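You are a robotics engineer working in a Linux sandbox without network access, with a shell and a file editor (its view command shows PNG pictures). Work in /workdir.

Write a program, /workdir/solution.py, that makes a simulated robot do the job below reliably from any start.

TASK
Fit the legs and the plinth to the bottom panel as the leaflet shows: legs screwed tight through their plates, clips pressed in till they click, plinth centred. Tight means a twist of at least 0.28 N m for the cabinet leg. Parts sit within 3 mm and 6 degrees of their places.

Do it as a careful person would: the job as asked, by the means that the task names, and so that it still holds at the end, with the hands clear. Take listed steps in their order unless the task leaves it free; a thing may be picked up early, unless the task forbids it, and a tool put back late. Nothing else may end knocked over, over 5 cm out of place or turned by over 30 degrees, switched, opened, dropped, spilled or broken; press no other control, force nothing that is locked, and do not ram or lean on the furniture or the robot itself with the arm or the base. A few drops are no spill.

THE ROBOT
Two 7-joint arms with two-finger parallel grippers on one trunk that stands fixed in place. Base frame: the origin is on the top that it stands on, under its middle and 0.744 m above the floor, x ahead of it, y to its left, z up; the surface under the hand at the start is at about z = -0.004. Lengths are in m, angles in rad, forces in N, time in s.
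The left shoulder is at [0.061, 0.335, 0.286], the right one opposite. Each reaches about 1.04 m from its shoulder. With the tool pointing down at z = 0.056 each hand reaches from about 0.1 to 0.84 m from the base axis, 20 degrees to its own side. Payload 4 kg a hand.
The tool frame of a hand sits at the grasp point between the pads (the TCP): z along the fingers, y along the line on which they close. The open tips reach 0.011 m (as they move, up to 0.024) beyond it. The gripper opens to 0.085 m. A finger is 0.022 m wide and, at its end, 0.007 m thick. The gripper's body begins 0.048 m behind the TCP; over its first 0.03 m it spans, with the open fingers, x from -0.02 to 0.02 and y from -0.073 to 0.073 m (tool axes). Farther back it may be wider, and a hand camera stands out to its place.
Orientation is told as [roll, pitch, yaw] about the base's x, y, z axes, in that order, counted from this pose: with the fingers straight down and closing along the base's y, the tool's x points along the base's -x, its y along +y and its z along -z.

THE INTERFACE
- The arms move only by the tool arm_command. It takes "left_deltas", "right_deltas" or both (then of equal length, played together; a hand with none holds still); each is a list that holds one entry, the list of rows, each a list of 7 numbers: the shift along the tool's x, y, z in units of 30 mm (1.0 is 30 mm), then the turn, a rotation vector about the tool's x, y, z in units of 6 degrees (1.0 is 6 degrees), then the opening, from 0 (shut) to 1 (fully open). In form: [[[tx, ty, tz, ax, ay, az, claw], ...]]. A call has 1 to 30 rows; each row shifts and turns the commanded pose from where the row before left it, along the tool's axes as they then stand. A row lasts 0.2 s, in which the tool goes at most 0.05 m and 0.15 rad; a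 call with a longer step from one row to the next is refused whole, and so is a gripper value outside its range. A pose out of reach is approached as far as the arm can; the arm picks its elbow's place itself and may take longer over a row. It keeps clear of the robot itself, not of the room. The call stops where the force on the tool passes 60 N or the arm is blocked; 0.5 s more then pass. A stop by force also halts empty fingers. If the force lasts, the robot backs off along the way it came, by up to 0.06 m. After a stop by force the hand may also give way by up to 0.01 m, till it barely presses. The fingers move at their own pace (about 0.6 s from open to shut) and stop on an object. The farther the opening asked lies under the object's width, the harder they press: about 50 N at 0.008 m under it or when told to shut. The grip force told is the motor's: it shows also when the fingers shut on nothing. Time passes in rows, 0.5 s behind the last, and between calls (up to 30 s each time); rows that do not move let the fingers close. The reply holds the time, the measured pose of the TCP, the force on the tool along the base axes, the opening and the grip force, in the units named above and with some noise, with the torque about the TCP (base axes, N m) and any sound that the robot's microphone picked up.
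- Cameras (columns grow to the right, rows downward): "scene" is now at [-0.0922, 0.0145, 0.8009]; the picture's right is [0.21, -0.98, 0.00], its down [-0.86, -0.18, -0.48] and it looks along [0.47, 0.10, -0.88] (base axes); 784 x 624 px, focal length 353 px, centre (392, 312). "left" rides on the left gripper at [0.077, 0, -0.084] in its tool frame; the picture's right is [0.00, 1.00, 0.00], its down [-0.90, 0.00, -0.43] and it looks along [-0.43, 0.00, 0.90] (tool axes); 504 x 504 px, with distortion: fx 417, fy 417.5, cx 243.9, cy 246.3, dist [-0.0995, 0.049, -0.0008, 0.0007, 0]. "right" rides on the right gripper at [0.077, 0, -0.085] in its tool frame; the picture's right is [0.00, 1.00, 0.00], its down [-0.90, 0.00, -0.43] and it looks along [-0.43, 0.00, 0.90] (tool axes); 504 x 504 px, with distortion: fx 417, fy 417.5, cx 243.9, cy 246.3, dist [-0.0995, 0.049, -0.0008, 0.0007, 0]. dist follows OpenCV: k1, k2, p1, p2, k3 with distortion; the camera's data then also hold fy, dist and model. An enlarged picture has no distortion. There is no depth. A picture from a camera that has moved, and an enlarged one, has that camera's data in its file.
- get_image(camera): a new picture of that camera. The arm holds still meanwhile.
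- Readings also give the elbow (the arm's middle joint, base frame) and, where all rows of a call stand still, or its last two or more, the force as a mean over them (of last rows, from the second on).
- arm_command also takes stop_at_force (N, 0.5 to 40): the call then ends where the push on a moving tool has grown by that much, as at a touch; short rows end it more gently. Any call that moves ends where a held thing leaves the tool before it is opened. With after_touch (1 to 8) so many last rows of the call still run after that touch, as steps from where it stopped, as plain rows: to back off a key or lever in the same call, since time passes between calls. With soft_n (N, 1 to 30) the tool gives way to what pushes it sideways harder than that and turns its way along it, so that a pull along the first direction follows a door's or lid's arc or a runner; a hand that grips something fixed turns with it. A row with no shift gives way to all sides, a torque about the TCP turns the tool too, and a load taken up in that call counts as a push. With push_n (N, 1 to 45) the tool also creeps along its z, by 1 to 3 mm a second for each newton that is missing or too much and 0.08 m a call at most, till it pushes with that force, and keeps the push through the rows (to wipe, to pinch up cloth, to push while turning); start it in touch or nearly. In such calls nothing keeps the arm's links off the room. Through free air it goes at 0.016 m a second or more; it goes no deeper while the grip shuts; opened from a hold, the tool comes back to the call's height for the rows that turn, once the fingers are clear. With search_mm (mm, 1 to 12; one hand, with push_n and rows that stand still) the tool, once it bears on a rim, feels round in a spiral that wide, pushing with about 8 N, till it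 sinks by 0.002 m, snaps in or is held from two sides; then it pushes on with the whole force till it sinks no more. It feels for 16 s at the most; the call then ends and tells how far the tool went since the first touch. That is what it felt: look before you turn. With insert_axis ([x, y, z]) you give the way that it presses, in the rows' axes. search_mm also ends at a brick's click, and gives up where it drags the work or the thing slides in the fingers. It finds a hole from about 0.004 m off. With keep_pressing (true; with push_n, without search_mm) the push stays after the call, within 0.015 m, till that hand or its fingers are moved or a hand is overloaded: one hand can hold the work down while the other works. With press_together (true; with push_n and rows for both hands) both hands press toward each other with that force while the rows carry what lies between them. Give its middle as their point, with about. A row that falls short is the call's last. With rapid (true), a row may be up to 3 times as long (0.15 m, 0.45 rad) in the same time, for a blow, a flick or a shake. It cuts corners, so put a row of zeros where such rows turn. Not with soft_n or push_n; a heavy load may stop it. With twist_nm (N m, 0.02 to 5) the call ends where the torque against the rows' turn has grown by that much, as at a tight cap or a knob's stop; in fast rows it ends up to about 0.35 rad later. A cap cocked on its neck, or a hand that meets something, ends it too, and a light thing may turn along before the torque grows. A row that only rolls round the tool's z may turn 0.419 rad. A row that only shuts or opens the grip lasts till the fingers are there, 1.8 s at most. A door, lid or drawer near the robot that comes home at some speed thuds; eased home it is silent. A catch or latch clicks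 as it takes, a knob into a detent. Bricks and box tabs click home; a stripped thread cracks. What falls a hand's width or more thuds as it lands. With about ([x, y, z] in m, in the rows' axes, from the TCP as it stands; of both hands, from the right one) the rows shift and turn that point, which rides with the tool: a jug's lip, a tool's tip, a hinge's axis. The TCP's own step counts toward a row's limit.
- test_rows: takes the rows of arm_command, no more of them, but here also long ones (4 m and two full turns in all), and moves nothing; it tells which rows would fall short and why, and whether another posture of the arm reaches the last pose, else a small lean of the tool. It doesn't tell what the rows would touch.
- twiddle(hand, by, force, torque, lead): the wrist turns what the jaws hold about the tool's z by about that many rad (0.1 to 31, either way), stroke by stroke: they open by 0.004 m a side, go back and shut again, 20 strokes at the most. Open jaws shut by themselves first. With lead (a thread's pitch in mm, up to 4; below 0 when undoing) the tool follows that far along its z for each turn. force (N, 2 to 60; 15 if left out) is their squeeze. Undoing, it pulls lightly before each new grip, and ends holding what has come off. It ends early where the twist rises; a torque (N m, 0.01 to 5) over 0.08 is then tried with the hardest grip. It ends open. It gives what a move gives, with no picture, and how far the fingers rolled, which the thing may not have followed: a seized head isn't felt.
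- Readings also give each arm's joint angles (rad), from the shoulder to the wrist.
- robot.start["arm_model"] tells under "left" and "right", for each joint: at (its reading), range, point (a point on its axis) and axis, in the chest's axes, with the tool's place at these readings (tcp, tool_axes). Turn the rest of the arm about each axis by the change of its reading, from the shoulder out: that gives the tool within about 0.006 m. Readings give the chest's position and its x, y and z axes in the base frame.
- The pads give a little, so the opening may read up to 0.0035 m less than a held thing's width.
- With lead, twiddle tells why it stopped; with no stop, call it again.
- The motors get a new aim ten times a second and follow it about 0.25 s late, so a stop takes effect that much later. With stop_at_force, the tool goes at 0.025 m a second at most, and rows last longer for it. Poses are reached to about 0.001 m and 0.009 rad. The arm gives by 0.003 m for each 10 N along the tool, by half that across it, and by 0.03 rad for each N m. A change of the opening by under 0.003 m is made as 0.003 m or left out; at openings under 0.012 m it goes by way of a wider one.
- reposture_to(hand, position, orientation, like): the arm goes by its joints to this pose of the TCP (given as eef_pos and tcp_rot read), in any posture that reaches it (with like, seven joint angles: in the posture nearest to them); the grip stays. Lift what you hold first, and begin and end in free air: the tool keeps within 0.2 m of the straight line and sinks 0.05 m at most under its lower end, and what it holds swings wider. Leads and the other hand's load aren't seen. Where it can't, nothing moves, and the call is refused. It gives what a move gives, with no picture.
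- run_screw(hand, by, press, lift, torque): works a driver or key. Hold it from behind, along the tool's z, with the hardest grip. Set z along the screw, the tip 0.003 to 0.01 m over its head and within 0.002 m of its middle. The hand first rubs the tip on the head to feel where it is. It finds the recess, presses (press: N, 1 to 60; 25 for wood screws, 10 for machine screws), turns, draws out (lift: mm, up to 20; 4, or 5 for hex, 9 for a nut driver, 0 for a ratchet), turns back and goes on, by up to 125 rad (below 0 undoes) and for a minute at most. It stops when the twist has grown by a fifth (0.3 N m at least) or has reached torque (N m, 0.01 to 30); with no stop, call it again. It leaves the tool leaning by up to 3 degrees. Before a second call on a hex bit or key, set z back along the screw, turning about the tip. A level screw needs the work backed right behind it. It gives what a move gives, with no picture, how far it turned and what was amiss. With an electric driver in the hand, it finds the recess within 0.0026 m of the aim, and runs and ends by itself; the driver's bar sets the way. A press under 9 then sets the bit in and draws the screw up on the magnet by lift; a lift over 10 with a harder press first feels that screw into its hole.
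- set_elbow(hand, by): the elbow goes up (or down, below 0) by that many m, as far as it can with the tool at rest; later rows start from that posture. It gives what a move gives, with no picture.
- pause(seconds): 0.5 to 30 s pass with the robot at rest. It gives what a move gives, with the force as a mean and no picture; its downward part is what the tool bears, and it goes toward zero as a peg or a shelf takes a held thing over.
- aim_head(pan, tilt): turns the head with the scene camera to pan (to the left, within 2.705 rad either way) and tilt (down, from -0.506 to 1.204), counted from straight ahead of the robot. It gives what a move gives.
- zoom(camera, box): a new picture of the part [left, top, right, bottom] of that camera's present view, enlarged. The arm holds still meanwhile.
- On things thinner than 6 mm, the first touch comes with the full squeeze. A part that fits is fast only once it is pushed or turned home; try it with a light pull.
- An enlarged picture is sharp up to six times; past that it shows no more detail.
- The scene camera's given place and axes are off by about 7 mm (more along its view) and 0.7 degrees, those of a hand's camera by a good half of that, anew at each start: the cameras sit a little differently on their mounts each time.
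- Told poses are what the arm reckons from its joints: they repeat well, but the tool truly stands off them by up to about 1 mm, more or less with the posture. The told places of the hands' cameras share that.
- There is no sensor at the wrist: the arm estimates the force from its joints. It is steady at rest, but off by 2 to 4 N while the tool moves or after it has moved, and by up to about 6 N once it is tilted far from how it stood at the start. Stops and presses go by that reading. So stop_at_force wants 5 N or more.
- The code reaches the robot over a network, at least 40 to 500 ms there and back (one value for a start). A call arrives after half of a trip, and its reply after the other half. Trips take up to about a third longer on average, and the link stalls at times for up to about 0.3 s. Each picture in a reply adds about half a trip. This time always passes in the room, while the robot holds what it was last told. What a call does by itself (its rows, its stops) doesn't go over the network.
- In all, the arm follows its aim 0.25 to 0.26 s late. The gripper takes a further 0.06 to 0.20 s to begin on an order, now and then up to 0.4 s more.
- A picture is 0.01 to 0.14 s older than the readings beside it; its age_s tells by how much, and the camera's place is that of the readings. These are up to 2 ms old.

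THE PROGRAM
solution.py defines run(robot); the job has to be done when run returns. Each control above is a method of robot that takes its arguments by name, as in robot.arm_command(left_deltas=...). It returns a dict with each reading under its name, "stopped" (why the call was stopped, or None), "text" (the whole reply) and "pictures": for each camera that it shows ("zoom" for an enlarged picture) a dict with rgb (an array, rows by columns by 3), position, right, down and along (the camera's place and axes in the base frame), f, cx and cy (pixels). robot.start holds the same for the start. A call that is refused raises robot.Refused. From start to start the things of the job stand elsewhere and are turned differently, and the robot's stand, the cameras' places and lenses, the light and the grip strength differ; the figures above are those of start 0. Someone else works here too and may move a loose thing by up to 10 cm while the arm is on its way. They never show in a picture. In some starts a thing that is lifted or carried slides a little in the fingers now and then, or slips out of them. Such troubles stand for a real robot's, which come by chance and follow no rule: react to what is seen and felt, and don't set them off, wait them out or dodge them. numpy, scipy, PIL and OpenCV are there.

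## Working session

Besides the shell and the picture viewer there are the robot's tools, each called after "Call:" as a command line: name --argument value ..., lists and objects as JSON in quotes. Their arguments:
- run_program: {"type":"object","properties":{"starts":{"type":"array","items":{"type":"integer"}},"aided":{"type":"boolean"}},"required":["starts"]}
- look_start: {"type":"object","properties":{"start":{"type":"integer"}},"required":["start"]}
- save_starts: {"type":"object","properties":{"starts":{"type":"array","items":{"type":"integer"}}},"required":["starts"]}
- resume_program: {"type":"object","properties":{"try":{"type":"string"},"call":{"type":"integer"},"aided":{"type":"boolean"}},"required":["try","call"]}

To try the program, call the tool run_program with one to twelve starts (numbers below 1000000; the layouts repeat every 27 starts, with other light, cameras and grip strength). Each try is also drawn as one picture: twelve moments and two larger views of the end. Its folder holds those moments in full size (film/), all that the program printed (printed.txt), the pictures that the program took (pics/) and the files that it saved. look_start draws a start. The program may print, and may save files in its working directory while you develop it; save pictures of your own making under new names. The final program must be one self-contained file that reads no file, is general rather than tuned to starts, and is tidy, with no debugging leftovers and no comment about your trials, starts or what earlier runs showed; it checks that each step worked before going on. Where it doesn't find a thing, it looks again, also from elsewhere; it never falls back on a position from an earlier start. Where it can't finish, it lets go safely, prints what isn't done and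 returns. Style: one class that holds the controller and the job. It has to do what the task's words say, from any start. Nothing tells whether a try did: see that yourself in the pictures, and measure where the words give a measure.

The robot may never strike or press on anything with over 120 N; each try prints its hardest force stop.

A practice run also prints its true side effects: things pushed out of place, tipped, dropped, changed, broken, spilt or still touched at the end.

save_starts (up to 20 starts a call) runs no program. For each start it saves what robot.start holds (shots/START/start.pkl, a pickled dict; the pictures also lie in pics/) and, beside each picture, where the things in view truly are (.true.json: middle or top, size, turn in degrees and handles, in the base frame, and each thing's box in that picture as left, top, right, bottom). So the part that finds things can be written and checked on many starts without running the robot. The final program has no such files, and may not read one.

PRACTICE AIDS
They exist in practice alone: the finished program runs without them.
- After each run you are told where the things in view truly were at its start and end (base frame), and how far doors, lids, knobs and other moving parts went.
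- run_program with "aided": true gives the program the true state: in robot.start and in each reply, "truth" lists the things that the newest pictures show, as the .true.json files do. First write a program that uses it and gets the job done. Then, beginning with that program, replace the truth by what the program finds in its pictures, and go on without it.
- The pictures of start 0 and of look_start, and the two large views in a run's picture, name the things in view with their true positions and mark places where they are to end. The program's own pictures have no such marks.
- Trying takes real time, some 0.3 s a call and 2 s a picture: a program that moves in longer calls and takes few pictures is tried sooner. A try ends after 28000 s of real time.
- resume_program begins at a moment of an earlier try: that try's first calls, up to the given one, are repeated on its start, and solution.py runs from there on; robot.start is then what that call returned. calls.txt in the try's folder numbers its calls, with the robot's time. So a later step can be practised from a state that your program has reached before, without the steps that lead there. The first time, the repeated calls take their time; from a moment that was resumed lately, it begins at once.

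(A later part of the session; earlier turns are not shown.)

Call:
run_program --starts '[116,120,122,127,129,131,133]'

```text
start 116: the program ran to its end; ended at 1875 s after 923 calls; force stops 0; side effects: none; picture: runs/048_start116/film.png
truly, at the start (base frame, m): bottom panel middle [0.344, -0.172, 0.007], turned -77.0 degrees; leg plate middle [0.53, 0.233, 0.013], turned 30.0 degrees; leg plate middle [0.075, 0.112, 0.013], turned 128.0 degrees; leg plate middle [0.274, 0.204, 0.019], turned -79.0 degrees; leg plate middle [0.249, 0.32, 0.013], turned 73.0 degrees; plinth board middle [0.467, -0.08, 0.043], turned -79.0 degrees; cabinet leg middle [0.511, -0.125, 0.016], turned 180.0 degrees; cabinet leg middle [0.546, -0.448, 0.016], turned 142.0 degrees; cabinet leg middle [0.308, -0.443, 0.016], turned -51.0 degrees; plinth clip middle [0.069, -0.109, 0.009], turned -57.0 degrees; plinth clip middle [0.445, 0.175, 0.009], turned -179.0 degrees; leg holder middle [0.399, -0.427, 0.019], turned -76.0 degrees; plinth rest middle [0.467, -0.08, 0.012], turned -79.0 degrees; leaflet middle [0.673, -0.355, 0.132], turned -79.0 degrees; plate holder middle [0.284, 0.149, 0.006], turned -79.0 degrees
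truly, at the end (base frame, m): bottom panel middle [0.347, -0.175, 0.007], turned -84.0 degrees; leg plate middle [0.384, -0.049, 0.021], turned 96.0 degrees; leg plate middle [0.31, -0.302, 0.021], turned -84.0 degrees; leg plate middle [0.409, -0.291, 0.021], turned -85.0 degrees; leg plate middle [0.285, -0.059, 0.021], turned 96.0 degrees; plinth board middle [0.259, -0.184, 0.057], turned -84.0 degrees; cabinet leg middle [0.309, -0.292, 0.051], turned -5.0 degrees; cabinet leg middle [0.408, -0.281, 0.051], turned 65.0 degrees; cabinet leg middle [0.385, -0.058, 0.051], turned -75.0 degrees; cabinet leg middle [0.286, -0.069, 0.051], turned -58.0 degrees; plinth clip middle [0.254, -0.134, 0.024], turned 96.0 degrees; plinth clip middle [0.265, -0.234, 0.024], turned -84.0 degrees; plinth rest middle [0.468, -0.08, 0.012], turned -79.0 degrees; leg holder middle [0.399, -0.427, 0.019], turned -76.0 degrees; leaflet middle [0.673, -0.355, 0.132], turned -79.0 degrees; plate holder middle [0.284, 0.149, 0.006], turned -79.0 degrees
A leg is tight, with 0.92 N m after 3.1 turns.
A leg is tight, with 0.98 N m after 3.1 turns.
A leg is tight, with 0.82 N m after 3.1 turns.
A leg is tight, with 0.89 N m after 3.1 turns.
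All parts are fitted: 2 clicks were heard, and the plinth is 0.4 mm off centre.

start 120: the program ran to its end; ended at 1541 s after 776 calls; force stops 0; side effects: none; picture: runs/048_start120/film.png
truly, at the start (base frame, m): bottom panel middle [0.306, -0.105, -0.001], turned -91.0 degrees; leg plate middle [0.218, 0.363, 0.005], turned 15.0 degrees; leg plate middle [0.119, 0.041, 0.005], turned 48.0 degrees; leg plate middle [0.319, 0.308, 0.007], turned -75.0 degrees; leg plate middle [0.539, 0.101, 0.005], turned 74.0 degrees; plinth board middle [0.461, -0.054, 0.035], turned -88.0 degrees; cabinet leg middle [0.44, -0.294, 0.008], turned -11.0 degrees; cabinet leg middle [0.23, -0.559, 0.008], turned -157.0 degrees; cabinet leg middle [0.353, -0.562, 0.008], turned 70.0 degrees; cabinet leg middle [0.244, -0.447, 0.046], turned -165.0 degrees; plinth clip middle [0.09, 0.199, 0.0], turned 18.0 degrees; plinth clip middle [0.236, 0.143, 0.013], turned -88.0 degrees; leaflet middle [0.6, -0.383, 0.124], turned -90.0 degrees; plinth rest middle [0.461, -0.054, 0.004], turned -88.0 degrees; leg holder middle [0.323, -0.412, 0.011], turned -84.0 degrees; plate holder middle [0.305, 0.18, -0.002], turned -88.0 degrees
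truly, at the end (base frame, m): bottom panel middle [0.306, -0.098, -0.001], turned -98.0 degrees; leg plate middle [0.239, -0.212, 0.013], turned -98.0 degrees; leg plate middle [0.273, 0.03, 0.013], turned 82.0 degrees; leg plate middle [0.339, -0.225, 0.013], turned -97.0 degrees; leg plate middle [0.373, 0.016, 0.013], turned 82.0 degrees; plinth board middle [0.219, -0.086, 0.049], turned -98.0 degrees; cabinet leg middle [0.34, -0.215, 0.043], turned 72.0 degrees; cabinet leg middle [0.241, -0.202, 0.043], turned -114.0 degrees; cabinet leg middle [0.371, 0.006, 0.043], turned 62.0 degrees; cabinet leg middle [0.272, 0.02, 0.043], turned 171.0 degrees; plinth clip middle [0.212, -0.135, 0.016], turned 83.0 degrees; plinth clip middle [0.226, -0.036, 0.016], turned -98.0 degrees; plinth rest middle [0.461, -0.054, 0.004], turned -88.0 degrees; plate holder middle [0.305, 0.181, -0.002], turned -89.0 degrees; leg holder middle [0.323, -0.412, 0.011], turned -84.0 degrees; leaflet middle [0.6, -0.383, 0.124], turned -90.0 degrees
Trying again: the leg is not where it was
A leg is tight, with 0.98 N m after 3.1 turns.
A leg is tight, with 0.93 N m after 3.1 turns.
A leg is tight, with 0.96 N m after 3.1 turns.
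A leg is tight, with 0.93 N m after 3.1 turns.
All parts are fitted: 2 clicks were heard, and the plinth is 0.5 mm off centre.

start 122: the program ran to its end; ended at 2447 s after 1424 calls; force stops 0; side effects: none; picture: runs/048_start122/film.png
truly, at the start (base frame, m): bottom panel middle [0.35, 0.353, 0.0], turned -47.0 degrees; leg plate middle [0.739, 0.624, 0.006], turned 25.0 degrees; leg plate middle [0.584, 0.695, 0.006], turned 43.0 degrees; leg plate middle [0.68, 0.508, 0.012], turned -135.0 degrees; leg plate middle [0.639, 0.124, 0.006], turned 170.0 degrees; plinth board middle [0.551, 0.19, 0.036], turned -135.0 degrees; cabinet leg middle [0.377, 0.091, 0.009], turned -27.0 degrees; cabinet leg middle [0.146, 0.186, 0.009], turned 35.0 degrees; cabinet leg middle [0.205, 0.284, 0.009], turned 110.0 degrees; cabinet leg middle [0.338, 0.029, 0.009], turned 134.0 degrees; plinth clip middle [0.827, 0.514, 0.002], turned 11.0 degrees; plinth clip middle [0.593, 0.318, 0.002], turned -45.0 degrees; leaflet middle [0.437, -0.126, 0.125], turned -136.0 degrees; plate holder middle [0.641, 0.469, -0.001], turned -135.0 degrees; leg holder middle [0.204, 0.057, 0.012], turned -135.0 degrees; plinth rest middle [0.551, 0.19, 0.005], turned -135.0 degrees
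truly, at the end (base frame, m): bottom panel middle [0.332, 0.412, 0.0], turned -68.0 degrees; leg plate middle [0.24, 0.506, 0.014], turned 112.0 degrees; leg plate middle [0.331, 0.281, 0.014], turned -69.0 degrees; leg plate middle [0.424, 0.318, 0.014], turned -67.0 degrees; leg plate middle [0.332, 0.543, 0.014], turned 112.0 degrees; plinth board middle [0.551, 0.19, 0.036], turned -135.0 degrees; cabinet leg middle [0.336, 0.535, 0.048], turned -72.0 degrees; cabinet leg middle [0.244, 0.497, 0.044], turned -85.0 degrees; cabinet leg middle [0.328, 0.29, 0.044], turned 148.0 degrees; cabinet leg middle [0.42, 0.327, 0.048], turned 78.0 degrees; plinth clip middle [0.827, 0.514, 0.002], turned 11.0 degrees; plinth clip middle [0.593, 0.318, 0.002], turned -45.0 degrees; plate holder middle [0.641, 0.469, -0.001], turned -135.0 degrees; plinth rest middle [0.551, 0.19, 0.005], turned -135.0 degrees
Trying again: stopped in row 1 (right hand): the held thing left the tool; the commanded pose is now the measured one
Trying again: the leg has been moved
Trying again: the fingers did not close on the part
Trying again: the leg has been moved
Trying again: stopped in row 1 (right hand): the held thing left the tool; the commanded pose is now the measured one
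Trying again: the leg has been moved
Trying again: the leg has been moved
Trying again: the leg has been moved
Trying again: the leg has been moved
Trying again: the leg has been moved
Trying again: the leg has been moved
Trying again: the leg has been moved
Trying again: the leg has been moved
Trying again: the leg has been moved
Trying again: the leg has been moved
Trying again: the leg has been moved
Trying again: the leg has been moved
Trying again: the leg has been moved
Trying again: the leg has been moved
Trying again: the leg has been moved
Trying again: the leg has been moved
Trying again: the leg has been moved
Trying again: the leg has been moved
Trying again: the leg has been moved
Trying again: the leg has been moved
Trying again: the leg has been moved
Trying again: the leg has been moved
Trying again: the leg has been moved
Trying again: the leg has been moved
Trying again: the leg has been moved
Trying again: the leg has been moved
Trying again: the leg has been moved
Trying again: the leg has been moved
Trying again: the leg has been moved
Trying again: the leg has been moved
Trying again: the leg has been moved
Trying again: the leg has been moved
Trying again: the leg has been moved
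Trying again: the leg has been moved
Trying again: the leg has been moved
Trying again: the leg has been moved
Trying again: the leg has been moved
Trying again: the leg has been moved
Trying again: the leg has been moved
Trying again: the leg has been moved
Trying again: the leg has been moved
Trying again: the leg has been moved
Trying again: the leg has been moved
Trying again: the leg has been moved
Not done: leg, clip, plinth

start 127: the program ran to its end; ended at 1675 s after 961 calls; force stops 0; side effects: none; picture: runs/048_start127/film.png
truly, at the start (base frame, m): bottom panel middle [0.341, 0.085, 0.005], turned -101.0 degrees; leg plate middle [0.667, 0.39, 0.011], turned 71.0 degrees; leg plate middle [0.48, 0.329, 0.017], turned -101.0 degrees; leg plate middle [0.205, 0.423, 0.011], turned -144.0 degrees; leg plate middle [0.35, 0.576, 0.011], turned -166.0 degrees; plinth board middle [0.538, 0.114, 0.041], turned -112.0 degrees; cabinet leg middle [0.416, -0.19, 0.014], turned 2.0 degrees; cabinet leg middle [0.238, -0.348, 0.014], turned -102.0 degrees; cabinet leg middle [0.131, -0.186, 0.014], turned -45.0 degrees; cabinet leg middle [0.33, -0.122, 0.014], turned -57.0 degrees; plinth clip middle [0.397, 0.259, 0.015], turned 55.0 degrees; plinth clip middle [0.19, 0.049, 0.006], turned -143.0 degrees; leaflet middle [0.537, -0.3, 0.129], turned -101.0 degrees; plate holder middle [0.414, 0.377, 0.004], turned -101.0 degrees; leg holder middle [0.283, -0.209, 0.072], turned 79.0 degrees; plinth rest middle [0.538, 0.114, 0.01], turned -112.0 degrees
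truly, at the end (base frame, m): bottom panel middle [0.339, 0.089, 0.005], turned -105.0 degrees; leg plate middle [0.259, -0.016, 0.019], turned -105.0 degrees; leg plate middle [0.357, -0.042, 0.019], turned -105.0 degrees; leg plate middle [0.419, 0.193, 0.019], turned 75.0 degrees; leg plate middle [0.322, 0.218, 0.019], turned 75.0 degrees; plinth board middle [0.254, 0.111, 0.055], turned -105.0 degrees; cabinet leg middle [0.359, -0.032, 0.049], turned -46.0 degrees; cabinet leg middle [0.32, 0.21, 0.049], turned -105.0 degrees; cabinet leg middle [0.262, -0.007, 0.049], turned 56.0 degrees; cabinet leg middle [0.417, 0.184, 0.049], turned 5.0 degrees; plinth clip middle [0.267, 0.16, 0.021], turned 75.0 degrees; plinth clip middle [0.241, 0.063, 0.021], turned 75.0 degrees; plinth rest middle [0.538, 0.114, 0.01], turned -112.0 degrees; leg holder middle [0.283, -0.209, 0.072], turned 79.0 degrees; plate holder middle [0.414, 0.377, 0.004], turned -101.0 degrees
A leg is tight, with 0.84 N m after 3.2 turns.
A leg is tight, with 0.85 N m after 3.1 turns.
A leg is tight, with 0.87 N m after 3.1 turns.
A leg is tight, with 0.80 N m after 3.2 turns.
Trying again: the fingers met something beside the clip
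Trying again: reposture_to was refused: it found no way there; nothing moved
Trying again: reposture_to was refused: it found no way there; nothing moved
All parts are fitted: 2 clicks were heard, and the plinth is 0.1 mm off centre.

start 129: the program ran to its end; ended at 3393 s after 1847 calls; force stops 0; side effects: none; picture: runs/048_start129/film.png
truly, at the start (base frame, m): bottom panel middle [0.36, 0.556, 0.004], turned -96.0 degrees; leg plate middle [0.233, 0.887, 0.01], turned 2.0 degrees; leg plate middle [0.591, 0.55, 0.01], turned -70.0 degrees; leg plate middle [0.148, 0.742, 0.01], turned -111.0 degrees; leg plate middle [0.313, 0.984, 0.01], turned 9.0 degrees; plinth board middle [0.514, 0.58, 0.04], turned -96.0 degrees; cabinet leg middle [0.222, 0.281, 0.012], turned 128.0 degrees; cabinet leg middle [0.467, 0.236, 0.012], turned -2.0 degrees; cabinet leg middle [0.495, 0.365, 0.012], turned 55.0 degrees; cabinet leg middle [0.168, 0.137, 0.012], turned 167.0 degrees; plinth clip middle [0.424, 1.044, 0.005], turned -129.0 degrees; plinth rest middle [0.514, 0.58, 0.009], turned -96.0 degrees; leg holder middle [0.328, 0.258, 0.071], turned -96.0 degrees; bush plate middle [0.294, -0.065, 0.002], turned -96.0 degrees; jig fence middle [0.373, -0.129, 0.003], turned -96.0 degrees; leaflet middle [0.629, 0.256, 0.128], turned -96.0 degrees
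truly, at the end (base frame, m): bottom panel middle [0.389, 0.523, 0.004], turned -123.0 degrees; leg plate middle [0.498, 0.596, 0.017], turned 57.0 degrees; leg plate middle [0.364, 0.393, 0.017], turned -124.0 degrees; leg plate middle [0.415, 0.652, 0.017], turned 56.0 degrees; leg plate middle [0.28, 0.448, 0.017], turned -124.0 degrees; plinth board middle [0.316, 0.571, 0.054], turned 56.0 degrees; cabinet leg middle [0.493, 0.588, 0.047], turned 87.0 degrees; cabinet leg middle [0.286, 0.457, 0.047], turned -179.0 degrees; cabinet leg middle [0.369, 0.402, 0.047], turned -111.0 degrees; cabinet leg middle [0.409, 0.644, 0.047], turned -12.0 degrees; plinth clip middle [0.288, 0.529, 0.02], turned 56.0 degrees; plinth clip middle [0.343, 0.613, 0.02], turned 56.0 degrees; plinth rest middle [0.566, 0.556, 0.009], turned -123.0 degrees; leg holder middle [0.322, 0.246, 0.071], turned -95.0 degrees; leaflet middle [0.491, -0.423, 0.128], turned -96.0 degrees; plate holder middle [0.407, 0.853, 0.003], turned -96.0 degrees
A leg is tight, with 0.88 N m after 3.1 turns.
A leg is tight, with 0.82 N m after 3.2 turns.
Trying again: stopped in row 1 (left hand): the held thing left the tool; the commanded pose is now the measured one
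Trying again: the leg has been moved
Trying again: stopped in row 1 (left hand): the held thing left the tool; the commanded pose is now the measured one
Trying again: the leg has been moved
A leg is tight, with 0.85 N m after 3.2 turns.
Trying again: stopped in row 1 (left hand): the held thing left the tool; the commanded pose is now the measured one
Trying again: the leg has been moved
Trying again: the fingers did not close on the part
Trying again: the leg has been moved
Trying again: the leg has been moved
Trying again: the leg has been moved
Trying again: the leg has been moved
Trying again: the leg has been moved
Trying again: the leg has been moved
Trying again: the leg has been moved
Trying again: the leg has been moved
Trying again: the leg has been moved
Trying again: the leg has been moved
Trying again: the leg has been moved
Trying again: the leg has been moved
Trying again: the leg has been moved
Trying again: the leg has been moved
Trying again: the leg has been moved
Trying again: the leg has been moved
Trying again: the leg has been moved
Trying again: the leg has been moved
Trying again: the leg has been moved
Trying again: the leg has been moved
Trying again: the leg has been moved
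Trying again: the leg has been moved
Trying again: the leg has been moved
Trying again: the leg has been moved
Trying again: the leg has been moved
A leg is tight, with 0.85 N m after 3.4 turns.
All parts are fitted: 2 clicks were heard, and the plinth is 0.2 mm off centre.

start 131: the program ran to its end; ended at 1915 s after 937 calls; force stops 0; side effects: none; picture: runs/048_start131/film.png
truly, at the start (base frame, m): bottom panel middle [0.44, 0.203, 0.007], turned -146.0 degrees; leg plate middle [0.733, 0.23, 0.015], turned 155.0 degrees; leg plate middle [0.524, 0.593, 0.013], turned 17.0 degrees; leg plate middle [0.902, 0.262, 0.013], turned 19.0 degrees; leg plate middle [0.646, 0.335, 0.019], turned -145.0 degrees; plinth board middle [0.537, 0.095, 0.043], turned -144.0 degrees; cabinet leg middle [0.252, 0.345, 0.016], turned 91.0 degrees; cabinet leg middle [0.103, -0.096, 0.016], turned 146.0 degrees; cabinet leg middle [0.278, -0.064, 0.016], turned -158.0 degrees; cabinet leg middle [0.204, 0.245, 0.016], turned 23.0 degrees; plinth clip middle [0.823, 0.431, 0.009], turned 67.0 degrees; plinth clip middle [0.399, 0.435, 0.009], turned 9.0 degrees; leaflet middle [0.366, -0.196, 0.132], turned -143.0 degrees; plinth rest middle [0.537, 0.095, 0.012], turned -144.0 degrees; leg holder middle [0.171, 0.027, 0.019], turned 35.0 degrees
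truly, at the end (base frame, m): bottom panel middle [0.439, 0.209, 0.007], turned -153.0 degrees; leg plate middle [0.571, 0.218, 0.021], turned 27.0 degrees; leg plate middle [0.526, 0.308, 0.021], turned 27.0 degrees; leg plate middle [0.307, 0.199, 0.021], turned -153.0 degrees; leg plate middle [0.353, 0.11, 0.021], turned -154.0 degrees; plinth board middle [0.4, 0.287, 0.057], turned -153.0 degrees; cabinet leg middle [0.361, 0.114, 0.051], turned 83.0 degrees; cabinet leg middle [0.317, 0.203, 0.051], turned -29.0 degrees; cabinet leg middle [0.517, 0.304, 0.051], turned -126.0 degrees; cabinet leg middle [0.562, 0.214, 0.051], turned 131.0 degrees; plinth clip middle [0.355, 0.265, 0.024], turned 27.0 degrees; plinth clip middle [0.444, 0.31, 0.024], turned 27.0 degrees; plinth rest middle [0.537, 0.095, 0.012], turned -144.0 degrees; plate holder middle [0.674, 0.354, 0.006], turned -146.0 degrees; leg holder middle [0.171, 0.027, 0.019], turned 35.0 degrees; leaflet middle [0.366, -0.196, 0.132], turned -143.0 degrees
Trying again: stopped (left hand): the held thing left the tool; the commanded pose is now the measured one
Trying again: the plate is not where it was
Trying again: the fingers met something beside the plate
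Trying again: reposture_to was refused: it found no way there; nothing moved
A leg is tight, with 0.97 N m after 3.1 turns.
A leg is tight, with 0.96 N m after 3.0 turns.
A leg is tight, with 0.95 N m after 3.1 turns.
A leg is tight, with 0.94 N m after 3.1 turns.
All parts are fitted: 2 clicks were heard, and the plinth is 0.1 mm off centre.

start 133: the program ran to its end; ended at 1743 s after 1026 calls; force stops 0; side effects: none; picture: runs/048_start133/film.png
truly, at the start (base frame, m): bottom panel middle [0.374, 0.17, 0.005], turned -100.0 degrees; leg plate middle [0.573, 0.493, 0.013], turned -23.0 degrees; leg plate middle [0.203, 0.397, 0.011], turned 56.0 degrees; leg plate middle [0.613, 0.572, 0.011], turned 175.0 degrees; leg plate middle [0.355, 0.634, 0.011], turned -119.0 degrees; plinth board middle [0.521, 0.079, 0.041], turned -99.0 degrees; cabinet leg middle [0.22, 0.203, 0.014], turned 1.0 degrees; cabinet leg middle [0.371, -0.199, 0.014], turned -97.0 degrees; cabinet leg middle [0.157, 0.043, 0.014], turned -129.0 degrees; cabinet leg middle [0.139, -0.195, 0.014], turned 27.0 degrees; plinth clip middle [0.605, 0.335, 0.006], turned 135.0 degrees; plinth clip middle [0.249, 0.522, 0.006], turned -86.0 degrees; plate holder middle [0.426, 0.45, 0.004], turned -99.0 degrees; plinth rest middle [0.521, 0.079, 0.01], turned -99.0 degrees; leg holder middle [0.225, -0.134, 0.017], turned -117.0 degrees; leaflet middle [0.614, -0.158, 0.129], turned -99.0 degrees
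truly, at the end (base frame, m): bottom panel middle [0.371, 0.177, 0.005], turned -107.0 degrees; leg plate middle [0.383, 0.046, 0.019], turned -107.0 degrees; leg plate middle [0.36, 0.308, 0.019], turned 73.0 degrees; leg plate middle [0.287, 0.075, 0.019], turned -107.0 degrees; leg plate middle [0.455, 0.279, 0.019], turned 73.0 degrees; plinth board middle [0.288, 0.204, 0.055], turned -107.0 degrees; cabinet leg middle [0.357, 0.299, 0.049], turned -105.0 degrees; cabinet leg middle [0.386, 0.055, 0.049], turned -140.0 degrees; cabinet leg middle [0.452, 0.269, 0.049], turned -122.0 degrees; cabinet leg middle [0.29, 0.085, 0.049], turned 74.0 degrees; plinth clip middle [0.273, 0.155, 0.021], turned -107.0 degrees; plinth clip middle [0.302, 0.251, 0.021], turned -107.0 degrees; plinth rest middle [0.521, 0.079, 0.01], turned -99.0 degrees; plate holder middle [0.426, 0.45, 0.004], turned -99.0 degrees; leg holder middle [0.225, -0.134, 0.017], turned -117.0 degrees
Trying again: stopped (left hand): the held thing left the tool; the commanded pose is now the measured one
Trying again: the plate does not go in
A leg is tight, with 0.93 N m after 3.1 turns.
A leg is tight, with 1.05 N m after 3.1 turns.
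A leg is tight, with 1.01 N m after 3.0 turns.
A leg is tight, with 1.03 N m after 3.1 turns.
All parts are fitted: 2 clicks were heard, and the plinth is 0.7 mm off centre.
```

```bash
cd /workdir && cat src/n_job.py
```

```text
    # ------------------------------------------------------------ what lies where

    def loose(self, kind):
        return [thing for thing in self.things if thing.kind == kind and thing.seat is None]

    def seated(self, kind):
        return [thing for thing in self.things if thing.kind == kind and thing.seat is not None]

    def free_seats(self, kind):
        taken = [place_of(thing.seat) for thing in self.seated(kind)]
        return np.array([seat for seat in SEATS[kind] if all(length(place_of(seat) - at) > 0.04 for at in taken)])

    def in_the_way(self):
        """The small parts that lie loose on the panel."""
        to_panel = inverse(self.panel.pose)
        return [part for kind in RESTING for part in self.loose(kind) if part.tries < 4
                and (np.abs(apply(to_panel @ part.pose, SHAPES[kind].skin)) < (0.155, 0.095, 1)).all(1).any()]

    def forget(self, thing):
        self.things = [other for other in self.things if other is not thing]

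    def nearest_seat(self, kind, pose):
        """Where a part in that pose would stand in the nearest free seat, in the panel's frame."""
        seats = np.vstack(shift(PROUD[kind] * Z) @ self.free_seats(kind)[:, None] @ SAME_WAYS[kind])
        return min(seats, key=lambda seat: np.linalg.norm((self.panel.pose @ seat - pose) * [1, 1, 1, 100]))

    def move_panel(self, pose):
        self.panel.pose = pose
        for thing in self.things:
            if thing.seat is not None:
                thing.pose = pose @ thing.seat

    def take_stock(self):
        """Survey the bench: the big things, the height of everything else, and the small parts."""
        start = self.first["scene"]
        scans = list(self.survey(back_project(start, start.centre, 0), 0.62, 0.52))
        views = [view for scan in scans for view in scan]
        points = np.vstack([scan_points(scan, self.bench) for scan in scans])
        self.panel = find_board("panel", np.eye(4), views, points, self.bench, np.median(points[:, 2]) - 0.003, [])
        self.things = [self.panel]
        self.panel.pose, self.top = face_panel(self.panel.pose, views), self.panel.pose[2, 3] - PANEL_THICKNESS
        plinth = find_plinth([prepared(view, self.bench, self.things) for view in views], points, self.bench, self.top)
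        if plinth.merit > 0.6:
            self.things += [plinth, make_thing("rest", plinth.pose)]
        for kind, tilts in (("plate holder", [0]), ("leg holder", [0, np.pi / 2])):
            thing = max((find_board(kind, lying, views, points, self.bench, self.top, self.things)
                         for lying in turn(X, tilts)), key=lambda thing: thing.merit)
            if thing.merit > 0.55:
                self.things.append(thing)
        self.heights = height_map(points - self.top * Z, self.bench, self.things)
        for scan in scans:
            self.note_parts(scan)
        self.heights = height_map(points - self.top * Z, self.bench, self.things)

    def credible(self, part):
        """Whether a fit is good enough to act on; much on the bench has straight edges like the plinth's."""
        least = max(0.85 - 0.04 * self.mishaps, 0.6) if part.kind == "plinth" else 0.5
        return part.share > 0.35 and part.merit > least

    def note_parts(self, views):
        """Add the small parts that a scan shows; of two in one place the better fit stays."""
        middles = cells_round(-9 * (X + Y), 9 * (X + Y))[1]
        depth, along = middles @ self.bench.way[:2], (middles - self.panel.pose[:2, 3]) @ self.bench.along[:2]
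        outside = (depth < self.bench.front + 0.01) | (depth > self.bench.back - 0.02) | (np.abs(along) > 0.7)
        known = [thing for thing in self.things if thing.kind not in RESTING or thing.merit > 0.75]
        maps = [prepared(view, self.bench, known) for view in views]
        for part in find_parts(maps, known, np.maximum(tall_only(self.heights), 0.01 * outside), self.top):
            if abs((middle(part) - middle(self.panel)) @ self.bench.along) > 0.56:
                part.merit *= 0.7
            if part.merit < 0.75 and any(length(middle(part) - spot) < 0.025 for spot in self.mirages):
                continue
            rivals = [thing for thing in self.things
                      if thing.kind in RESTING and length(middle(thing) - middle(part)) < 0.028]
            if all(rival.merit < part.merit and rival.seat is None for rival in rivals):
                for rival in rivals:
                    self.forget(rival)
                self.things.append(part)
        if not any(thing and thing.kind == "plinth" for thing in (*self.things, *self.held.values())):
            plinth = find_plinth(maps, scan_points(views, self.bench), self.bench, self.top)
            self.things += [plinth] if self.credible(plinth) else []
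        for kind in RESTING:
            for spare in sorted(self.loose(kind), key=lambda part: -part.merit)[len(self.free_seats(kind)):]:
                if spare.merit < 0.7:
                    self.forget(spare)

    def without_others(self, views, thing):
        """The views, blind where the other parts hide the thing."""
        others = [other for other in self.things if other.kind in SEATS and other.merit > 0.75]
        others += [make_thing(held.kind, self.tool(hand) @ held.pose) for hand, held in self.held.items() if held]
        views = [SimpleNamespace(**{**vars(view), "blind": view.blind.copy()}) for view in views]
        edge = apply(thing.pose, SHAPES[thing.kind].edge[::3])
        for view, other in itertools.product(views, others):
            to_other, shape = inverse(other.pose), SHAPES[other.kind]
            if (length(middle(other) - middle(thing)) > 0.012
                    and crossed(shape.solids, apply(to_other, edge), place_of(to_other @ view.pose)).any()
                    and (thing.kind not in ("leg", "plinth") or middle(other)[2] > middle(thing)[2] - 0.015)):
                view.blind |= silhouette(view, shape, other.pose, 0.002)
        return views

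    def inspect(self, part):
        """Look at a loose part from close by. If it is no longer there, look round and raise."""
        self.map_obstacles()
        views = self.scan(middle(part), 0.38 if part.kind == "plinth" else 0.25)
        maps = [prepared(view, self.bench, self.things) for view in views]
        if part.kind == "plinth":
            seen = find_plinth(maps, scan_points(views, self.bench), self.bench, self.top)
        else:
            fits = part_near((part.kind,), middle(part), maps, self.top, 6), fit_part(part.kind, part.pose, maps)
            seen = polish(max(fits, key=lambda thing: thing.merit), maps)
        log('seen', seen.kind, show(seen.pose), '%.2f %.2f' % (seen.share, seen.merit), 'moved', (middle(seen) - middle(part)) * 1e3)
        if not self.credible(seen):
            self.forget(part)
            self.mirages.append(middle(part))
            self.note_parts(self.scan(middle(part), 0.42))
            raise RuntimeError(f"the {part.kind} is not where it was")
        pose = rolled_level(seen.pose) if part.kind == "leg" else seen.pose
        sunk = self.top - 0.002 - apply(pose, SHAPES[part.kind].corners)[:, 2].min()
        part.pose, part.merit = shift(max(sunk, 0) * Z) @ pose, max(seen.merit, 0.8)
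        around = cells_round(middle(part) - 0.1, middle(part) + 0.1)[0]
        self.heights[around] = tall_only(self.heights)[around]
        seat = self.nearest_seat(part.kind, pose)
        off = inverse(self.panel.pose @ seat) @ pose
        if length(place_of(off)) < 0.004 and length(turn_of(off)) < 0.15:
            part.seat, part.pose = seat, self.panel.pose @ seat
        for other in self.loose(part.kind):
            if other is not part and length(middle(other) - middle(part)) < 0.018:
                self.forget(other)
        self.note_parts(views)

    def search(self, kind):
        """Go over the bench again, from lower down, till a part of that kind turns up."""
        self.map_obstacles()
        self.mirages = []
        for views in self.survey(middle(self.panel), 0.66, 0.42):
            self.note_parts(views)
            if any(part.merit > 0.7 for part in self.loose(kind)):
                return
        if not self.loose(kind):
            raise RuntimeError(f"no further {kind} is to be seen")

    def locate_panel(self, views, slack):
        """Measure anew where the panel lies; returns whether it was found near its last place."""
        guess = self.panel.pose
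        pose, self.panel.share = fit_pose(SHAPES["panel"], guess, self.without_others(views, self.panel),
                                          (6, 5, 4, 3, 2, 1.2, 0.8, 0.8), slack_in(guess, *slack))
        log('panel', show(inverse(guess) @ pose), '%.2f' % self.panel.share)
        if self.panel.share > PANEL_SHARE:
            self.move_panel(pose)
        return self.panel.share > PANEL_SHARE

    def view_panel(self):
        """Scan the panel and measure where it lies, seeking it from higher up if it has been moved."""
        for _ in range(2):
            self.map_obstacles()
            views = self.scan(middle(self.panel) + 0.03 * Z, 0.36)
            if self.locate_panel(views, LEVEL):
                self.top = self.panel.pose[2, 3] - PANEL_THICKNESS
                return views
            views = self.scan(middle(self.panel), 0.55)
            found = find_board("panel", np.eye(4), views, scan_points(views, self.bench), self.bench, self.top, [])
            self.move_panel(max(found.pose @ turn(Z, [0, np.pi]),
                                key=lambda pose: pose[:3, 0] @ self.panel.pose[:3, 0]))
        raise RuntimeError("the panel is not to be seen")

    def review(self, kind):
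        """See that the parts of a kind stand in their seats; any that does not counts as loose again."""
        views = self.view_panel()
        for part in self.seated(kind):
            seen = refit(kind, part.pose, SHOVES, self.without_others(views, part), SLIDING)
            off = inverse(part.pose) @ seen.pose
            log('review', kind, show(off), '%.2f' % seen.share)
            if not part.fast and (seen.share < 0.25 or length(place_of(off)[int(kind == "plinth"):]) > 0.005):
                part.seat = None
            elif kind == "plinth":
                pose, share = fit_ends(seen.pose, self.without_others(views, part))
                log('ends', show(inverse(part.pose) @ pose), '%.2f' % share)
                if share < 0.4:
                    raise RuntimeError("the ends of the plinth are not to be seen")
                part.pose, part.seat = pose, inverse(self.panel.pose) @ pose
        if len(self.free_seats(kind)):
            raise RuntimeError(f"a {kind} is not in its seat")
        self.reviewed.add(kind)

    # ------------------------------------------------------------ planning grasps

    def grasp_costs(self, hand, poses, grasps, allowed=True, play=0.007, margin=0.004):
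        """For each part pose (..., 4, 4) and each grasp: its cost, and the posture that hovers over it."""
        tools = poses[..., None, :, :] @ grasps.pose
        costs, postures = np.full(tools.shape[:-2], np.inf), np.zeros(tools.shape[:-2] + (7,))
        gap = np.full(costs.shape, -1.0)
        near = length(place_of(tools, -0.31 * Z) - self.arm[hand].points[1])
        fine = allowed & (tools[..., 2, 2] < -0.3) & (np.abs(tools[..., 2, 1]) < 0.53) & (near < 0.74) & (near > 0.23)
        for width in np.unique(grasps.width):
            some, balls = fine & (grasps.width == width), gripping_balls(width, play)
            balls[:, 3] += margin * (balls[:, 3] > 0.01)
            if some.any():
                gap[some] = self.hand_gap(balls, tools[some])
            some &= gap > 0
            if some.any():
                gap[some] = np.minimum(gap[some], self.hand_gap(balls[balls[:, 3] > 0.015], lifted(tools[some], HOVER)))
        fine = gap > 0
        if fine.any():
            paths = np.stack([lifted(tools[fine], HOVER), tools[fine]], 1)
            postures[fine], costs[fine] = self.best_posture(hand, paths)
        return costs + 250 * (0.005 - gap).clip(0) + 2 * np.abs(tools[..., 2, 1]), postures

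    def grasp_table(self, kind, poses, allowed, play):
        """The least cost, over the part's ways round, by pose, hand and grasp."""
        poses = poses[:, None] @ SAME_WAYS[kind]
        return np.stack([self.grasp_costs(hand, poses, GRASPS[kind], allowed, play)[0].min(1) for hand in HANDS], 1)

    def bench_spots(self, step):
        """Places on the bench before the robot, well inside its edges."""
        spots = grid(0.7, 1.0, 0, step=step) + 0.4 * X
        depth = spots @ self.bench.way
        return spots[(depth > self.bench.front + 0.14) & (depth < self.bench.back - 0.12) & (length(spots) > 0.17)]

    def staging_poses(self, part, lying):
        """Poses in which the part, lying that way up, could be laid down on free places of the bench."""
        spots = self.bench_spots(0.02)
        spots = spots[(np.abs((spots - middle(self.panel)) @ self.bench.along) < 0.47) & (spots[:, 0] > 0.08)]
        room = np.minimum(self.field[cell_of(spots)][:, 0] * 1e-3, self.field[cell_of(spots)][:, 12] * 6e-4)
        reach = np.array([(np.abs(length(spots - arm.points[0] * [1, 1, 0]) - 0.48) - 0.1).clip(0)
                          for arm in self.arm.values()])
        chosen = []
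        for strain in (reach.max(0), reach.max(0), reach[0], reach[1]):
            score = room.clip(0, 0.1) - 0.3 * strain - 0.02 * length(spots - place_of(self.panel.pose)) - (room < 0.055)
            for spot in chosen:
                score -= length(spots - spot) < 0.12
            chosen.append(spots[score.argmax()])
        shape = SHAPES[part.kind]
        lying = shift(-place_of(lying, middle_of(shape))) @ lying
        lying = shift((self.top - apply(lying, shape.corners)[:, 2].min()) * Z) @ lying
        return np.array([shift(spot) @ turn(Z, yaw) @ lying for spot in chosen for yaw in np.arange(12) * np.pi / 6])

    def entries(self, kind):
        """The poses in which a part can be put in, and their added costs: a clip may also lean a little."""
        leans = np.array([0, 0.055, -0.055] if kind == "clip" else [0])
        seats = self.panel.pose @ self.free_seats(kind)
        return np.vstack(seats[:, None] @ turn(X, leans)), np.tile(40 * np.abs(leans), len(seats))

    def seating_costs(self, kind):
        """By hand and grasp, the cost of putting a part straight into a free seat."""
        poses, extra = self.entries(kind)
        return (self.grasp_table(kind, poses, GRASPS[kind].final, 0.003) + extra[:, None, None]).min(0)

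    def look_ahead(self, part):
        """What it costs to seat the part, new grips included: from each grasp, and from where it may be laid."""
        stages = part.home[None] if part.kind == "plinth" else self.staging_poses(part, RESTING[part.kind][0])
        grasps, held = GRASPS[part.kind], self.seating_costs(part.kind)
        handling = self.grasp_table(part.kind, stages, True, 0.007)
< truncated lines 254-612 >
...er(self, plan):
        """Pass the held part, in the air, to the other hand."""
        taker, giver = plan.hand, other_hand(plan.hand)
        if not self.arrive(giver, plan.offer):
            return
        self.hover(plan, alone=False)
        self.see_held(giver)
        held, back = self.held[giver], shift(-HOVER * Z)
        goal = self.tool(giver) @ held.pose @ plan.settled
        self.glide(taker, goal @ shift(-0.035 * Z))
        try:
            self.line(taker, goal, 0.004, stop_at_force=7)
            log('short of the part', show(inverse(goal) @ self.tool(taker)))
            if length(place_of(goal) - place_of(self.tool(taker))) > 0.004:
                raise RuntimeError("the hands did not meet")
            self.take_hold(plan)
        except RuntimeError:
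            self.grip(taker, plan.width + 2 * plan.play)
            self.glide(taker, self.tool(taker) @ back, 0.02)
            raise
        self.grip(giver, self.gap(giver) + 0.012)
        self.note_held(held, plan)
        self.glide(giver, self.tool(giver) @ back, 0.02)

    def release(self, hand):
        self.grip(hand, self.gap(hand) + 0.007)
        held, self.held[hand] = self.held[hand], None
        if held:
            held.pose = self.tool(hand) @ held.pose
            self.things.append(held)
        self.glide(hand, lifted(self.tool(hand), HOVER), 0.02)

    def deliver(self, hand):
        """Take the held part one move nearer to a seat: into it, on to the bench or into the other hand."""
        held = self.held[hand]
        self.see_held(hand)
        self.map_obstacles()
        held.moves += 1
        if held.moves > (12 if held.kind == "plinth" else 6):
            return self.unload(hand)
        unseen, due = 20 * (held.share < HELD_SHARE), held.kind == self.undone()[0]
        poses, extra = self.entries(held.kind)
        seating = self.plan_placing(hand, poses, extra + (unseen if held.final and due else np.inf))
        if seating.cost < 5:
            return self.insert(seating)
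        held.ahead = held.ahead or self.look_ahead(held)
        laying = self.plan_placing(hand, held.ahead.stages, held.ahead.laid.clip(0, 50) + 50 * (held.kind == "plinth"))
        if laying.cost == np.inf:
            laying = self.plan_unloading(hand, 30 - 3 * min(self.mishaps, 7))
        passing = due and self.plan_passing(hand, min(seating.cost, laying.cost) - unseen)
        log('deliver', seating.cost, laying.cost, passing and passing.cost)
        if passing and passing.cost < min(seating.cost, laying.cost) + 1.5:
            return self.hand_over(passing)
        if min(seating.cost, laying.cost) == np.inf:
            raise RuntimeError(f"no way on with the {held.kind}")
        return self.insert(seating) if seating.cost < laying.cost else self.set_down(laying)

    def reach_with_both(self, *plans):
        """Lower each hand's open fingers round a seated part."""
        first, second = plans
        self.make_room(second.hand, self.moving_balls(first.hand, first.over[None], self.load_balls(first.hand)))
        self.hover(first)
        self.hover(second, alone=False)
        for plan in reversed(plans):
            self.reach_for(plan.part, plan)

    def shift_panel(self):
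        """Push the panel a little away from the robot by two of its legs."""
        self.panel.tries += 1
        move = self.plan_panel_shift()
        if move is None:
            return
        holds = self.plan_sliding(move)
        self.reach_with_both(*holds)
        ways = {}
        for hold in holds:
            self.grip(hold.hand, hold.opening)
            start = self.tool(hold.hand)
            ways[hold.hand] = partway(start, shift(0.002 * unit(place_of(move @ start - start))) @ move @ start, 14)
        if not self.follow(ways, stop_at_force=20):
            self.move_panel(move @ self.panel.pose)
        self.panel.share = 0
        for hand in HANDS:
            self.release(hand)
        self.view_panel()

    # ------------------------------------------------------------ making fast

    def tighten(self, leg):
        """Screw the leg in, stroke by stroke, while the other hand keeps the panel from turning."""
        stroke, hold = self.plan_tightening(leg)
        hand = stroke.hand
        self.reach_with_both(stroke, hold)
        self.grip(hold.hand, hold.opening)
        start, wanted = self.tool(hand), TIGHT

        def rolled():
            return -turn_of(self.tool(hand) @ inverse(start))[2]

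        def about_leg(tool, angle, lead=0.0):
            return tool @ inverse(stroke.grasp) @ shift(-lead * angle * Z) @ turn(Z, -angle) @ stroke.grasp

        def roll_by(angle, pace, lead, **options):
            steps = np.linspace(0, angle, int(abs(angle) / pace) + 2)[1:]
            stopped = self.follow({hand: [about_leg(self.tool(hand), step, lead) for step in steps]}, **options)
            if stopped and "torque" not in stopped:
                raise RuntimeError(stopped)

        while not leg.fast:
            if leg.turned > THREAD_TURN + 12:
                leg.turned = THREAD_TURN
                raise RuntimeError("the leg does not get tight")
            roll_by(-stroke.arc - rolled(), 0.14, 0)
            if length(place_of(about_leg(start, -stroke.arc) - self.tool(hand))) > 0.0015:
                self.glide(hand, about_leg(start, -stroke.arc))
            before, bias, twists = rolled(), self.twist(hand), [0] * 8
            self.take_hold(stroke)
            nearly_home = leg.turned + 2 * stroke.arc > THREAD_TURN - 1.5
            roll_by(2 * stroke.arc, 0.05 if nearly_home else 0.14, 0.0006, twist_nm=SNUG)
            # Single readings of the twist scatter widely, so the last of the turn goes in small steps, by their mean.
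            while rolled() < stroke.arc - 0.03 and not leg.fast:
                roll_by(0.025, 0.14, 0.0006)
                twists = [*twists[1:], self.twist(hand) - bias]
                leg.fast = np.mean(twists) > wanted
                # A weak grip slips before the full twist, so less is asked the longer the leg resists.
                wanted = max(wanted - 0.005 * (np.mean(twists) > 0.3), SNUG)
            leg.turned += rolled() - before
            log('stroke', leg.turned, '%.2f %.2f' % (np.mean(twists), wanted), np.round(twists, 2), bias, (place_of(self.tool(hand)) - place_of(start)) * 1e3, self.force(hand), self.force(hold.hand))
            self.grip(hand, stroke.width + 2 * stroke.play)
        print(f"A leg is tight, with {np.mean(twists):.2f} N m after {leg.turned / (2 * np.pi):.1f} turns.")
        leg.seat = shift((SEATS["leg"][0] - leg.seat)[2, 3] * Z) @ leg.seat
        roll_by(-rolled(), 0.14, 0)
        self.glide(hand, lifted(self.tool(hand), HOVER))
        self.release(hold.hand)
        self.view_panel()

    def push_home(self, hand, bias, clicks, full=FULL_PUSH, abreast=None):
        """Press down, harder and harder, till there is a further click or the full force is reached.

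        The tool gives way to the sides; if it is to stay abreast of a pose, only across the panel's length.
        """
        along = self.panel.pose[:3, 0]
        for steps_left in reversed(range(8)):
            force = self.force(hand) - bias
            if self.clicks > clicks or force[2] > full:
                return
            step = 0.0003 * force * [1, 1, 0] - min(0.0035, 0.0004 * (full + 3 - force[2])) * Z
            if abreast is not None:
                step += along * ((place_of(abreast - self.tool(hand)) * bool(steps_left) - step) @ along)
            if not steps_left:
                # A stretched arm gives so far that it would count as blocked in a pause: it does the rest in one go.
                self.line(hand, shift(12 * step) @ self.tool(hand), length(step),
                          stop_at_force=float(np.clip(full - force[2], 5, 40)))
            elif self.follow({hand: shift([step / 2, step]) @ self.tool(hand)}):
                return

    def press(self, clip):
        """Press the clip home, by turns in a grip that sets it square and with the tips of the shut fingers."""
        gripped = clip.tries % 2
        plan = self.plan_touch(clip, CLIP_HOLDS if gripped else PRESSES, 0.004 * gripped)
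        hand, clicks, square = plan.hand, self.clicks, clip.pose @ plan.same @ plan.grasp
        self.hover(plan)
        self.reach_for(clip, plan)
        if gripped:
            self.take_hold(plan)
            self.glide(hand, shift(place_of(self.tool(hand) - square)) @ square)
        bias = self.force(hand)
        self.line(hand, shift(-0.013 * Z) @ self.tool(hand), 0.0015, stop_at_force=6)
        self.push_home(hand, bias, clicks)
        down = not gripped and (square - self.tool(hand))[2, 3] > 0.005
        # A clip that is down on the panel and yields to none of three full pushes was home already.
        clip.pushes += down
        clip.fast = self.clicks > clicks or clip.pushes >= 3
        self.release(hand)
        if not clip.fast:
            clip.seat = clip.seat if gripped or down else None
            self.reviewed.discard("clip")
            raise RuntimeError("the clip did not click")

    def bed_down(self, hand, bias, goal):
        """Press the plinth on to the floors of its clips, and harder if one of them has sprung out."""
        self.push_home(hand, bias, self.clicks, FIRM_PUSH, goal)
        if self.sprung:
            self.push_home(hand, bias, self.clicks, FULL_PUSH, goal)

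    def centre(self, plinth):
        """Slide the plinth along in its clips, unless it is centred."""
        plinth.fast = abs(plinth.seat[0, 3]) < min(0.0008 + 0.00015 * plinth.tries, 0.0022) and not self.sprung
        if plinth.fast:
            return
        plan = self.plan_touch(plinth, GRASPS["plinth"], 0.005)
        self.hover(plan)
        self.reach_for(plinth, plan)
        self.reviewed.discard("plinth")
        bias = self.force(plan.hand)
        self.take_hold(plan)
        goal = shift(-plinth.seat[0, 3] * self.panel.pose[:3, 0]) @ self.tool(plan.hand)
        self.glide(plan.hand, shift(0.003 * Z) @ goal, 0.002)
        plinth.seat = shift(-plinth.seat[0, 3] * X) @ plinth.seat
        # Under a firm push the arm gives to one side, so a light one is tried first.
        self.push_home(plan.hand, bias, self.clicks, LIGHT_PUSH, goal)
        if self.sprung or (self.tool(plan.hand) - goal)[2, 3] > 0.001:
            self.bed_down(plan.hand, bias, goal)
        self.release(plan.hand)
        if self.sprung:
            raise RuntimeError("a clip has sprung out under the plinth")

    # ------------------------------------------------------------ the whole job

    def begin(self):
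        if self.bench is None:
            for hand in HANDS:
                self.calibrate(hand)
            self.find_wall()
        for hand in HANDS:
            self.glide(hand, shift(max(0.36 - self.tool(hand)[2, 3], 0) * Z) @ self.tool(hand))
        self.take_stock()
        self.view_panel()
        self.panel.home = self.panel.pose
        self.reviewed.add("panel")

    def undone(self):
        """The kinds of parts, in the leaflet's order, that are not all fast yet."""
        return [kind for kind, seats in SEATS.items() if sum(part.fast for part in self.seated(kind)) < len(seats)]

    def advance(self, kind):
        """Do the next thing that the leaflet's step for that kind still needs."""
        if "panel" not in self.reviewed:
            self.begin()
        elif any(self.held.values()):
            self.deliver("left" if self.held["left"] else "right")
        elif kind == "clip" and self.panel.tries < 6 and self.clip_strain(self.panel.pose) > CRAMPED + 2 * self.mishaps:
            self.shift_panel()
        elif len(self.free_seats(kind)):
            self.pick(kind)
        elif kind not in self.reviewed:
            self.review(kind)
        else:
            part = min((part for part in self.seated(kind) if not part.fast), key=lambda part: part.tries)
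            part.tries += 1
            if kind == "plate":
                part.fast = True
            else:
                {"leg": self.tighten, "clip": self.press, "plinth": self.centre}[kind](part)

    def recover(self):
        """After a mishap: note what has slipped out, lift the hands, and find the panel if it is in doubt."""
        for hand, held in self.held.items():
            low = self.tool(hand)[2, 3] < self.top + 0.11
            if held:
                self.grip(hand, 0)
            if held and self.gap(hand) < 0.004:
                held.pose, held.tries, self.held[hand] = self.tool(hand) @ held.pose, -9, None
                held.pose = shift((self.top + 0.015 - middle(held)[2]) * Z) @ held.pose
                self.things.append(held)
            if low and self.held[hand]:
                self.glide(hand, shift(0.05 * Z) @ self.tool(hand), 0.02)
            elif low:
                self.release(hand)
        if "panel" in self.reviewed and self.panel.share < PANEL_SHARE:
            self.view_panel()

    def unload(self, hand):
        """Lay down what the hand holds: on a free place if it can get there, else where it is."""
        plan = self.plan_unloading(hand)
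        if plan.cost < np.inf:
            self.make_room(other_hand(hand), self.moving_balls(hand, plan.over[None], self.load_balls(hand)))
            self.travel(hand, plan.over)
        self.line(hand, shift((self.top - self.tool(hand)[2, 3]) * Z) @ self.tool(hand), 0.004, stop_at_force=6)
        self.release(hand)

    def stand_clear(self):
        """Lay down what is still held and take both hands away from the work."""
        self.map_obstacles()
        for hand in HANDS:
            if self.held[hand]:
                self.unload(hand)
            self.make_room(hand, np.array([[[*middle(self.panel), 0.08]]]))

    def work(self):
        most, idle, troubled = 0, 0, False
        while self.undone() and idle < PATIENCE:
            try:
                if troubled:
                    self.recover()
                checkpoint(self, self.undone()[0])
                troubled = False
                self.advance(self.undone()[0])
            except MISHAPS as error:
                print(f"Trying again: {error}")
                self.mishaps, troubled = self.mishaps + 1, True
            done = sum(1 + thing.fast for thing in self.things if thing.seat is not None)
            most, idle, self.mishaps = (done, 0, 0) if done > most else (most, idle + 1, self.mishaps)
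        try:
            self.recover()
            if self.panel:
                self.stand_clear()
        except MISHAPS as error:
            print(f"The hands could not be cleared: {error}")
        if self.undone():
            print("Not done: " + ", ".join(self.undone()))
        else:
            off = abs(self.seated("plinth")[0].seat[0, 3]) * 1e3
            print(f"All parts are fitted: {self.clicks} clicks were heard, and the plinth is {off:.1f} mm off centre.")
```

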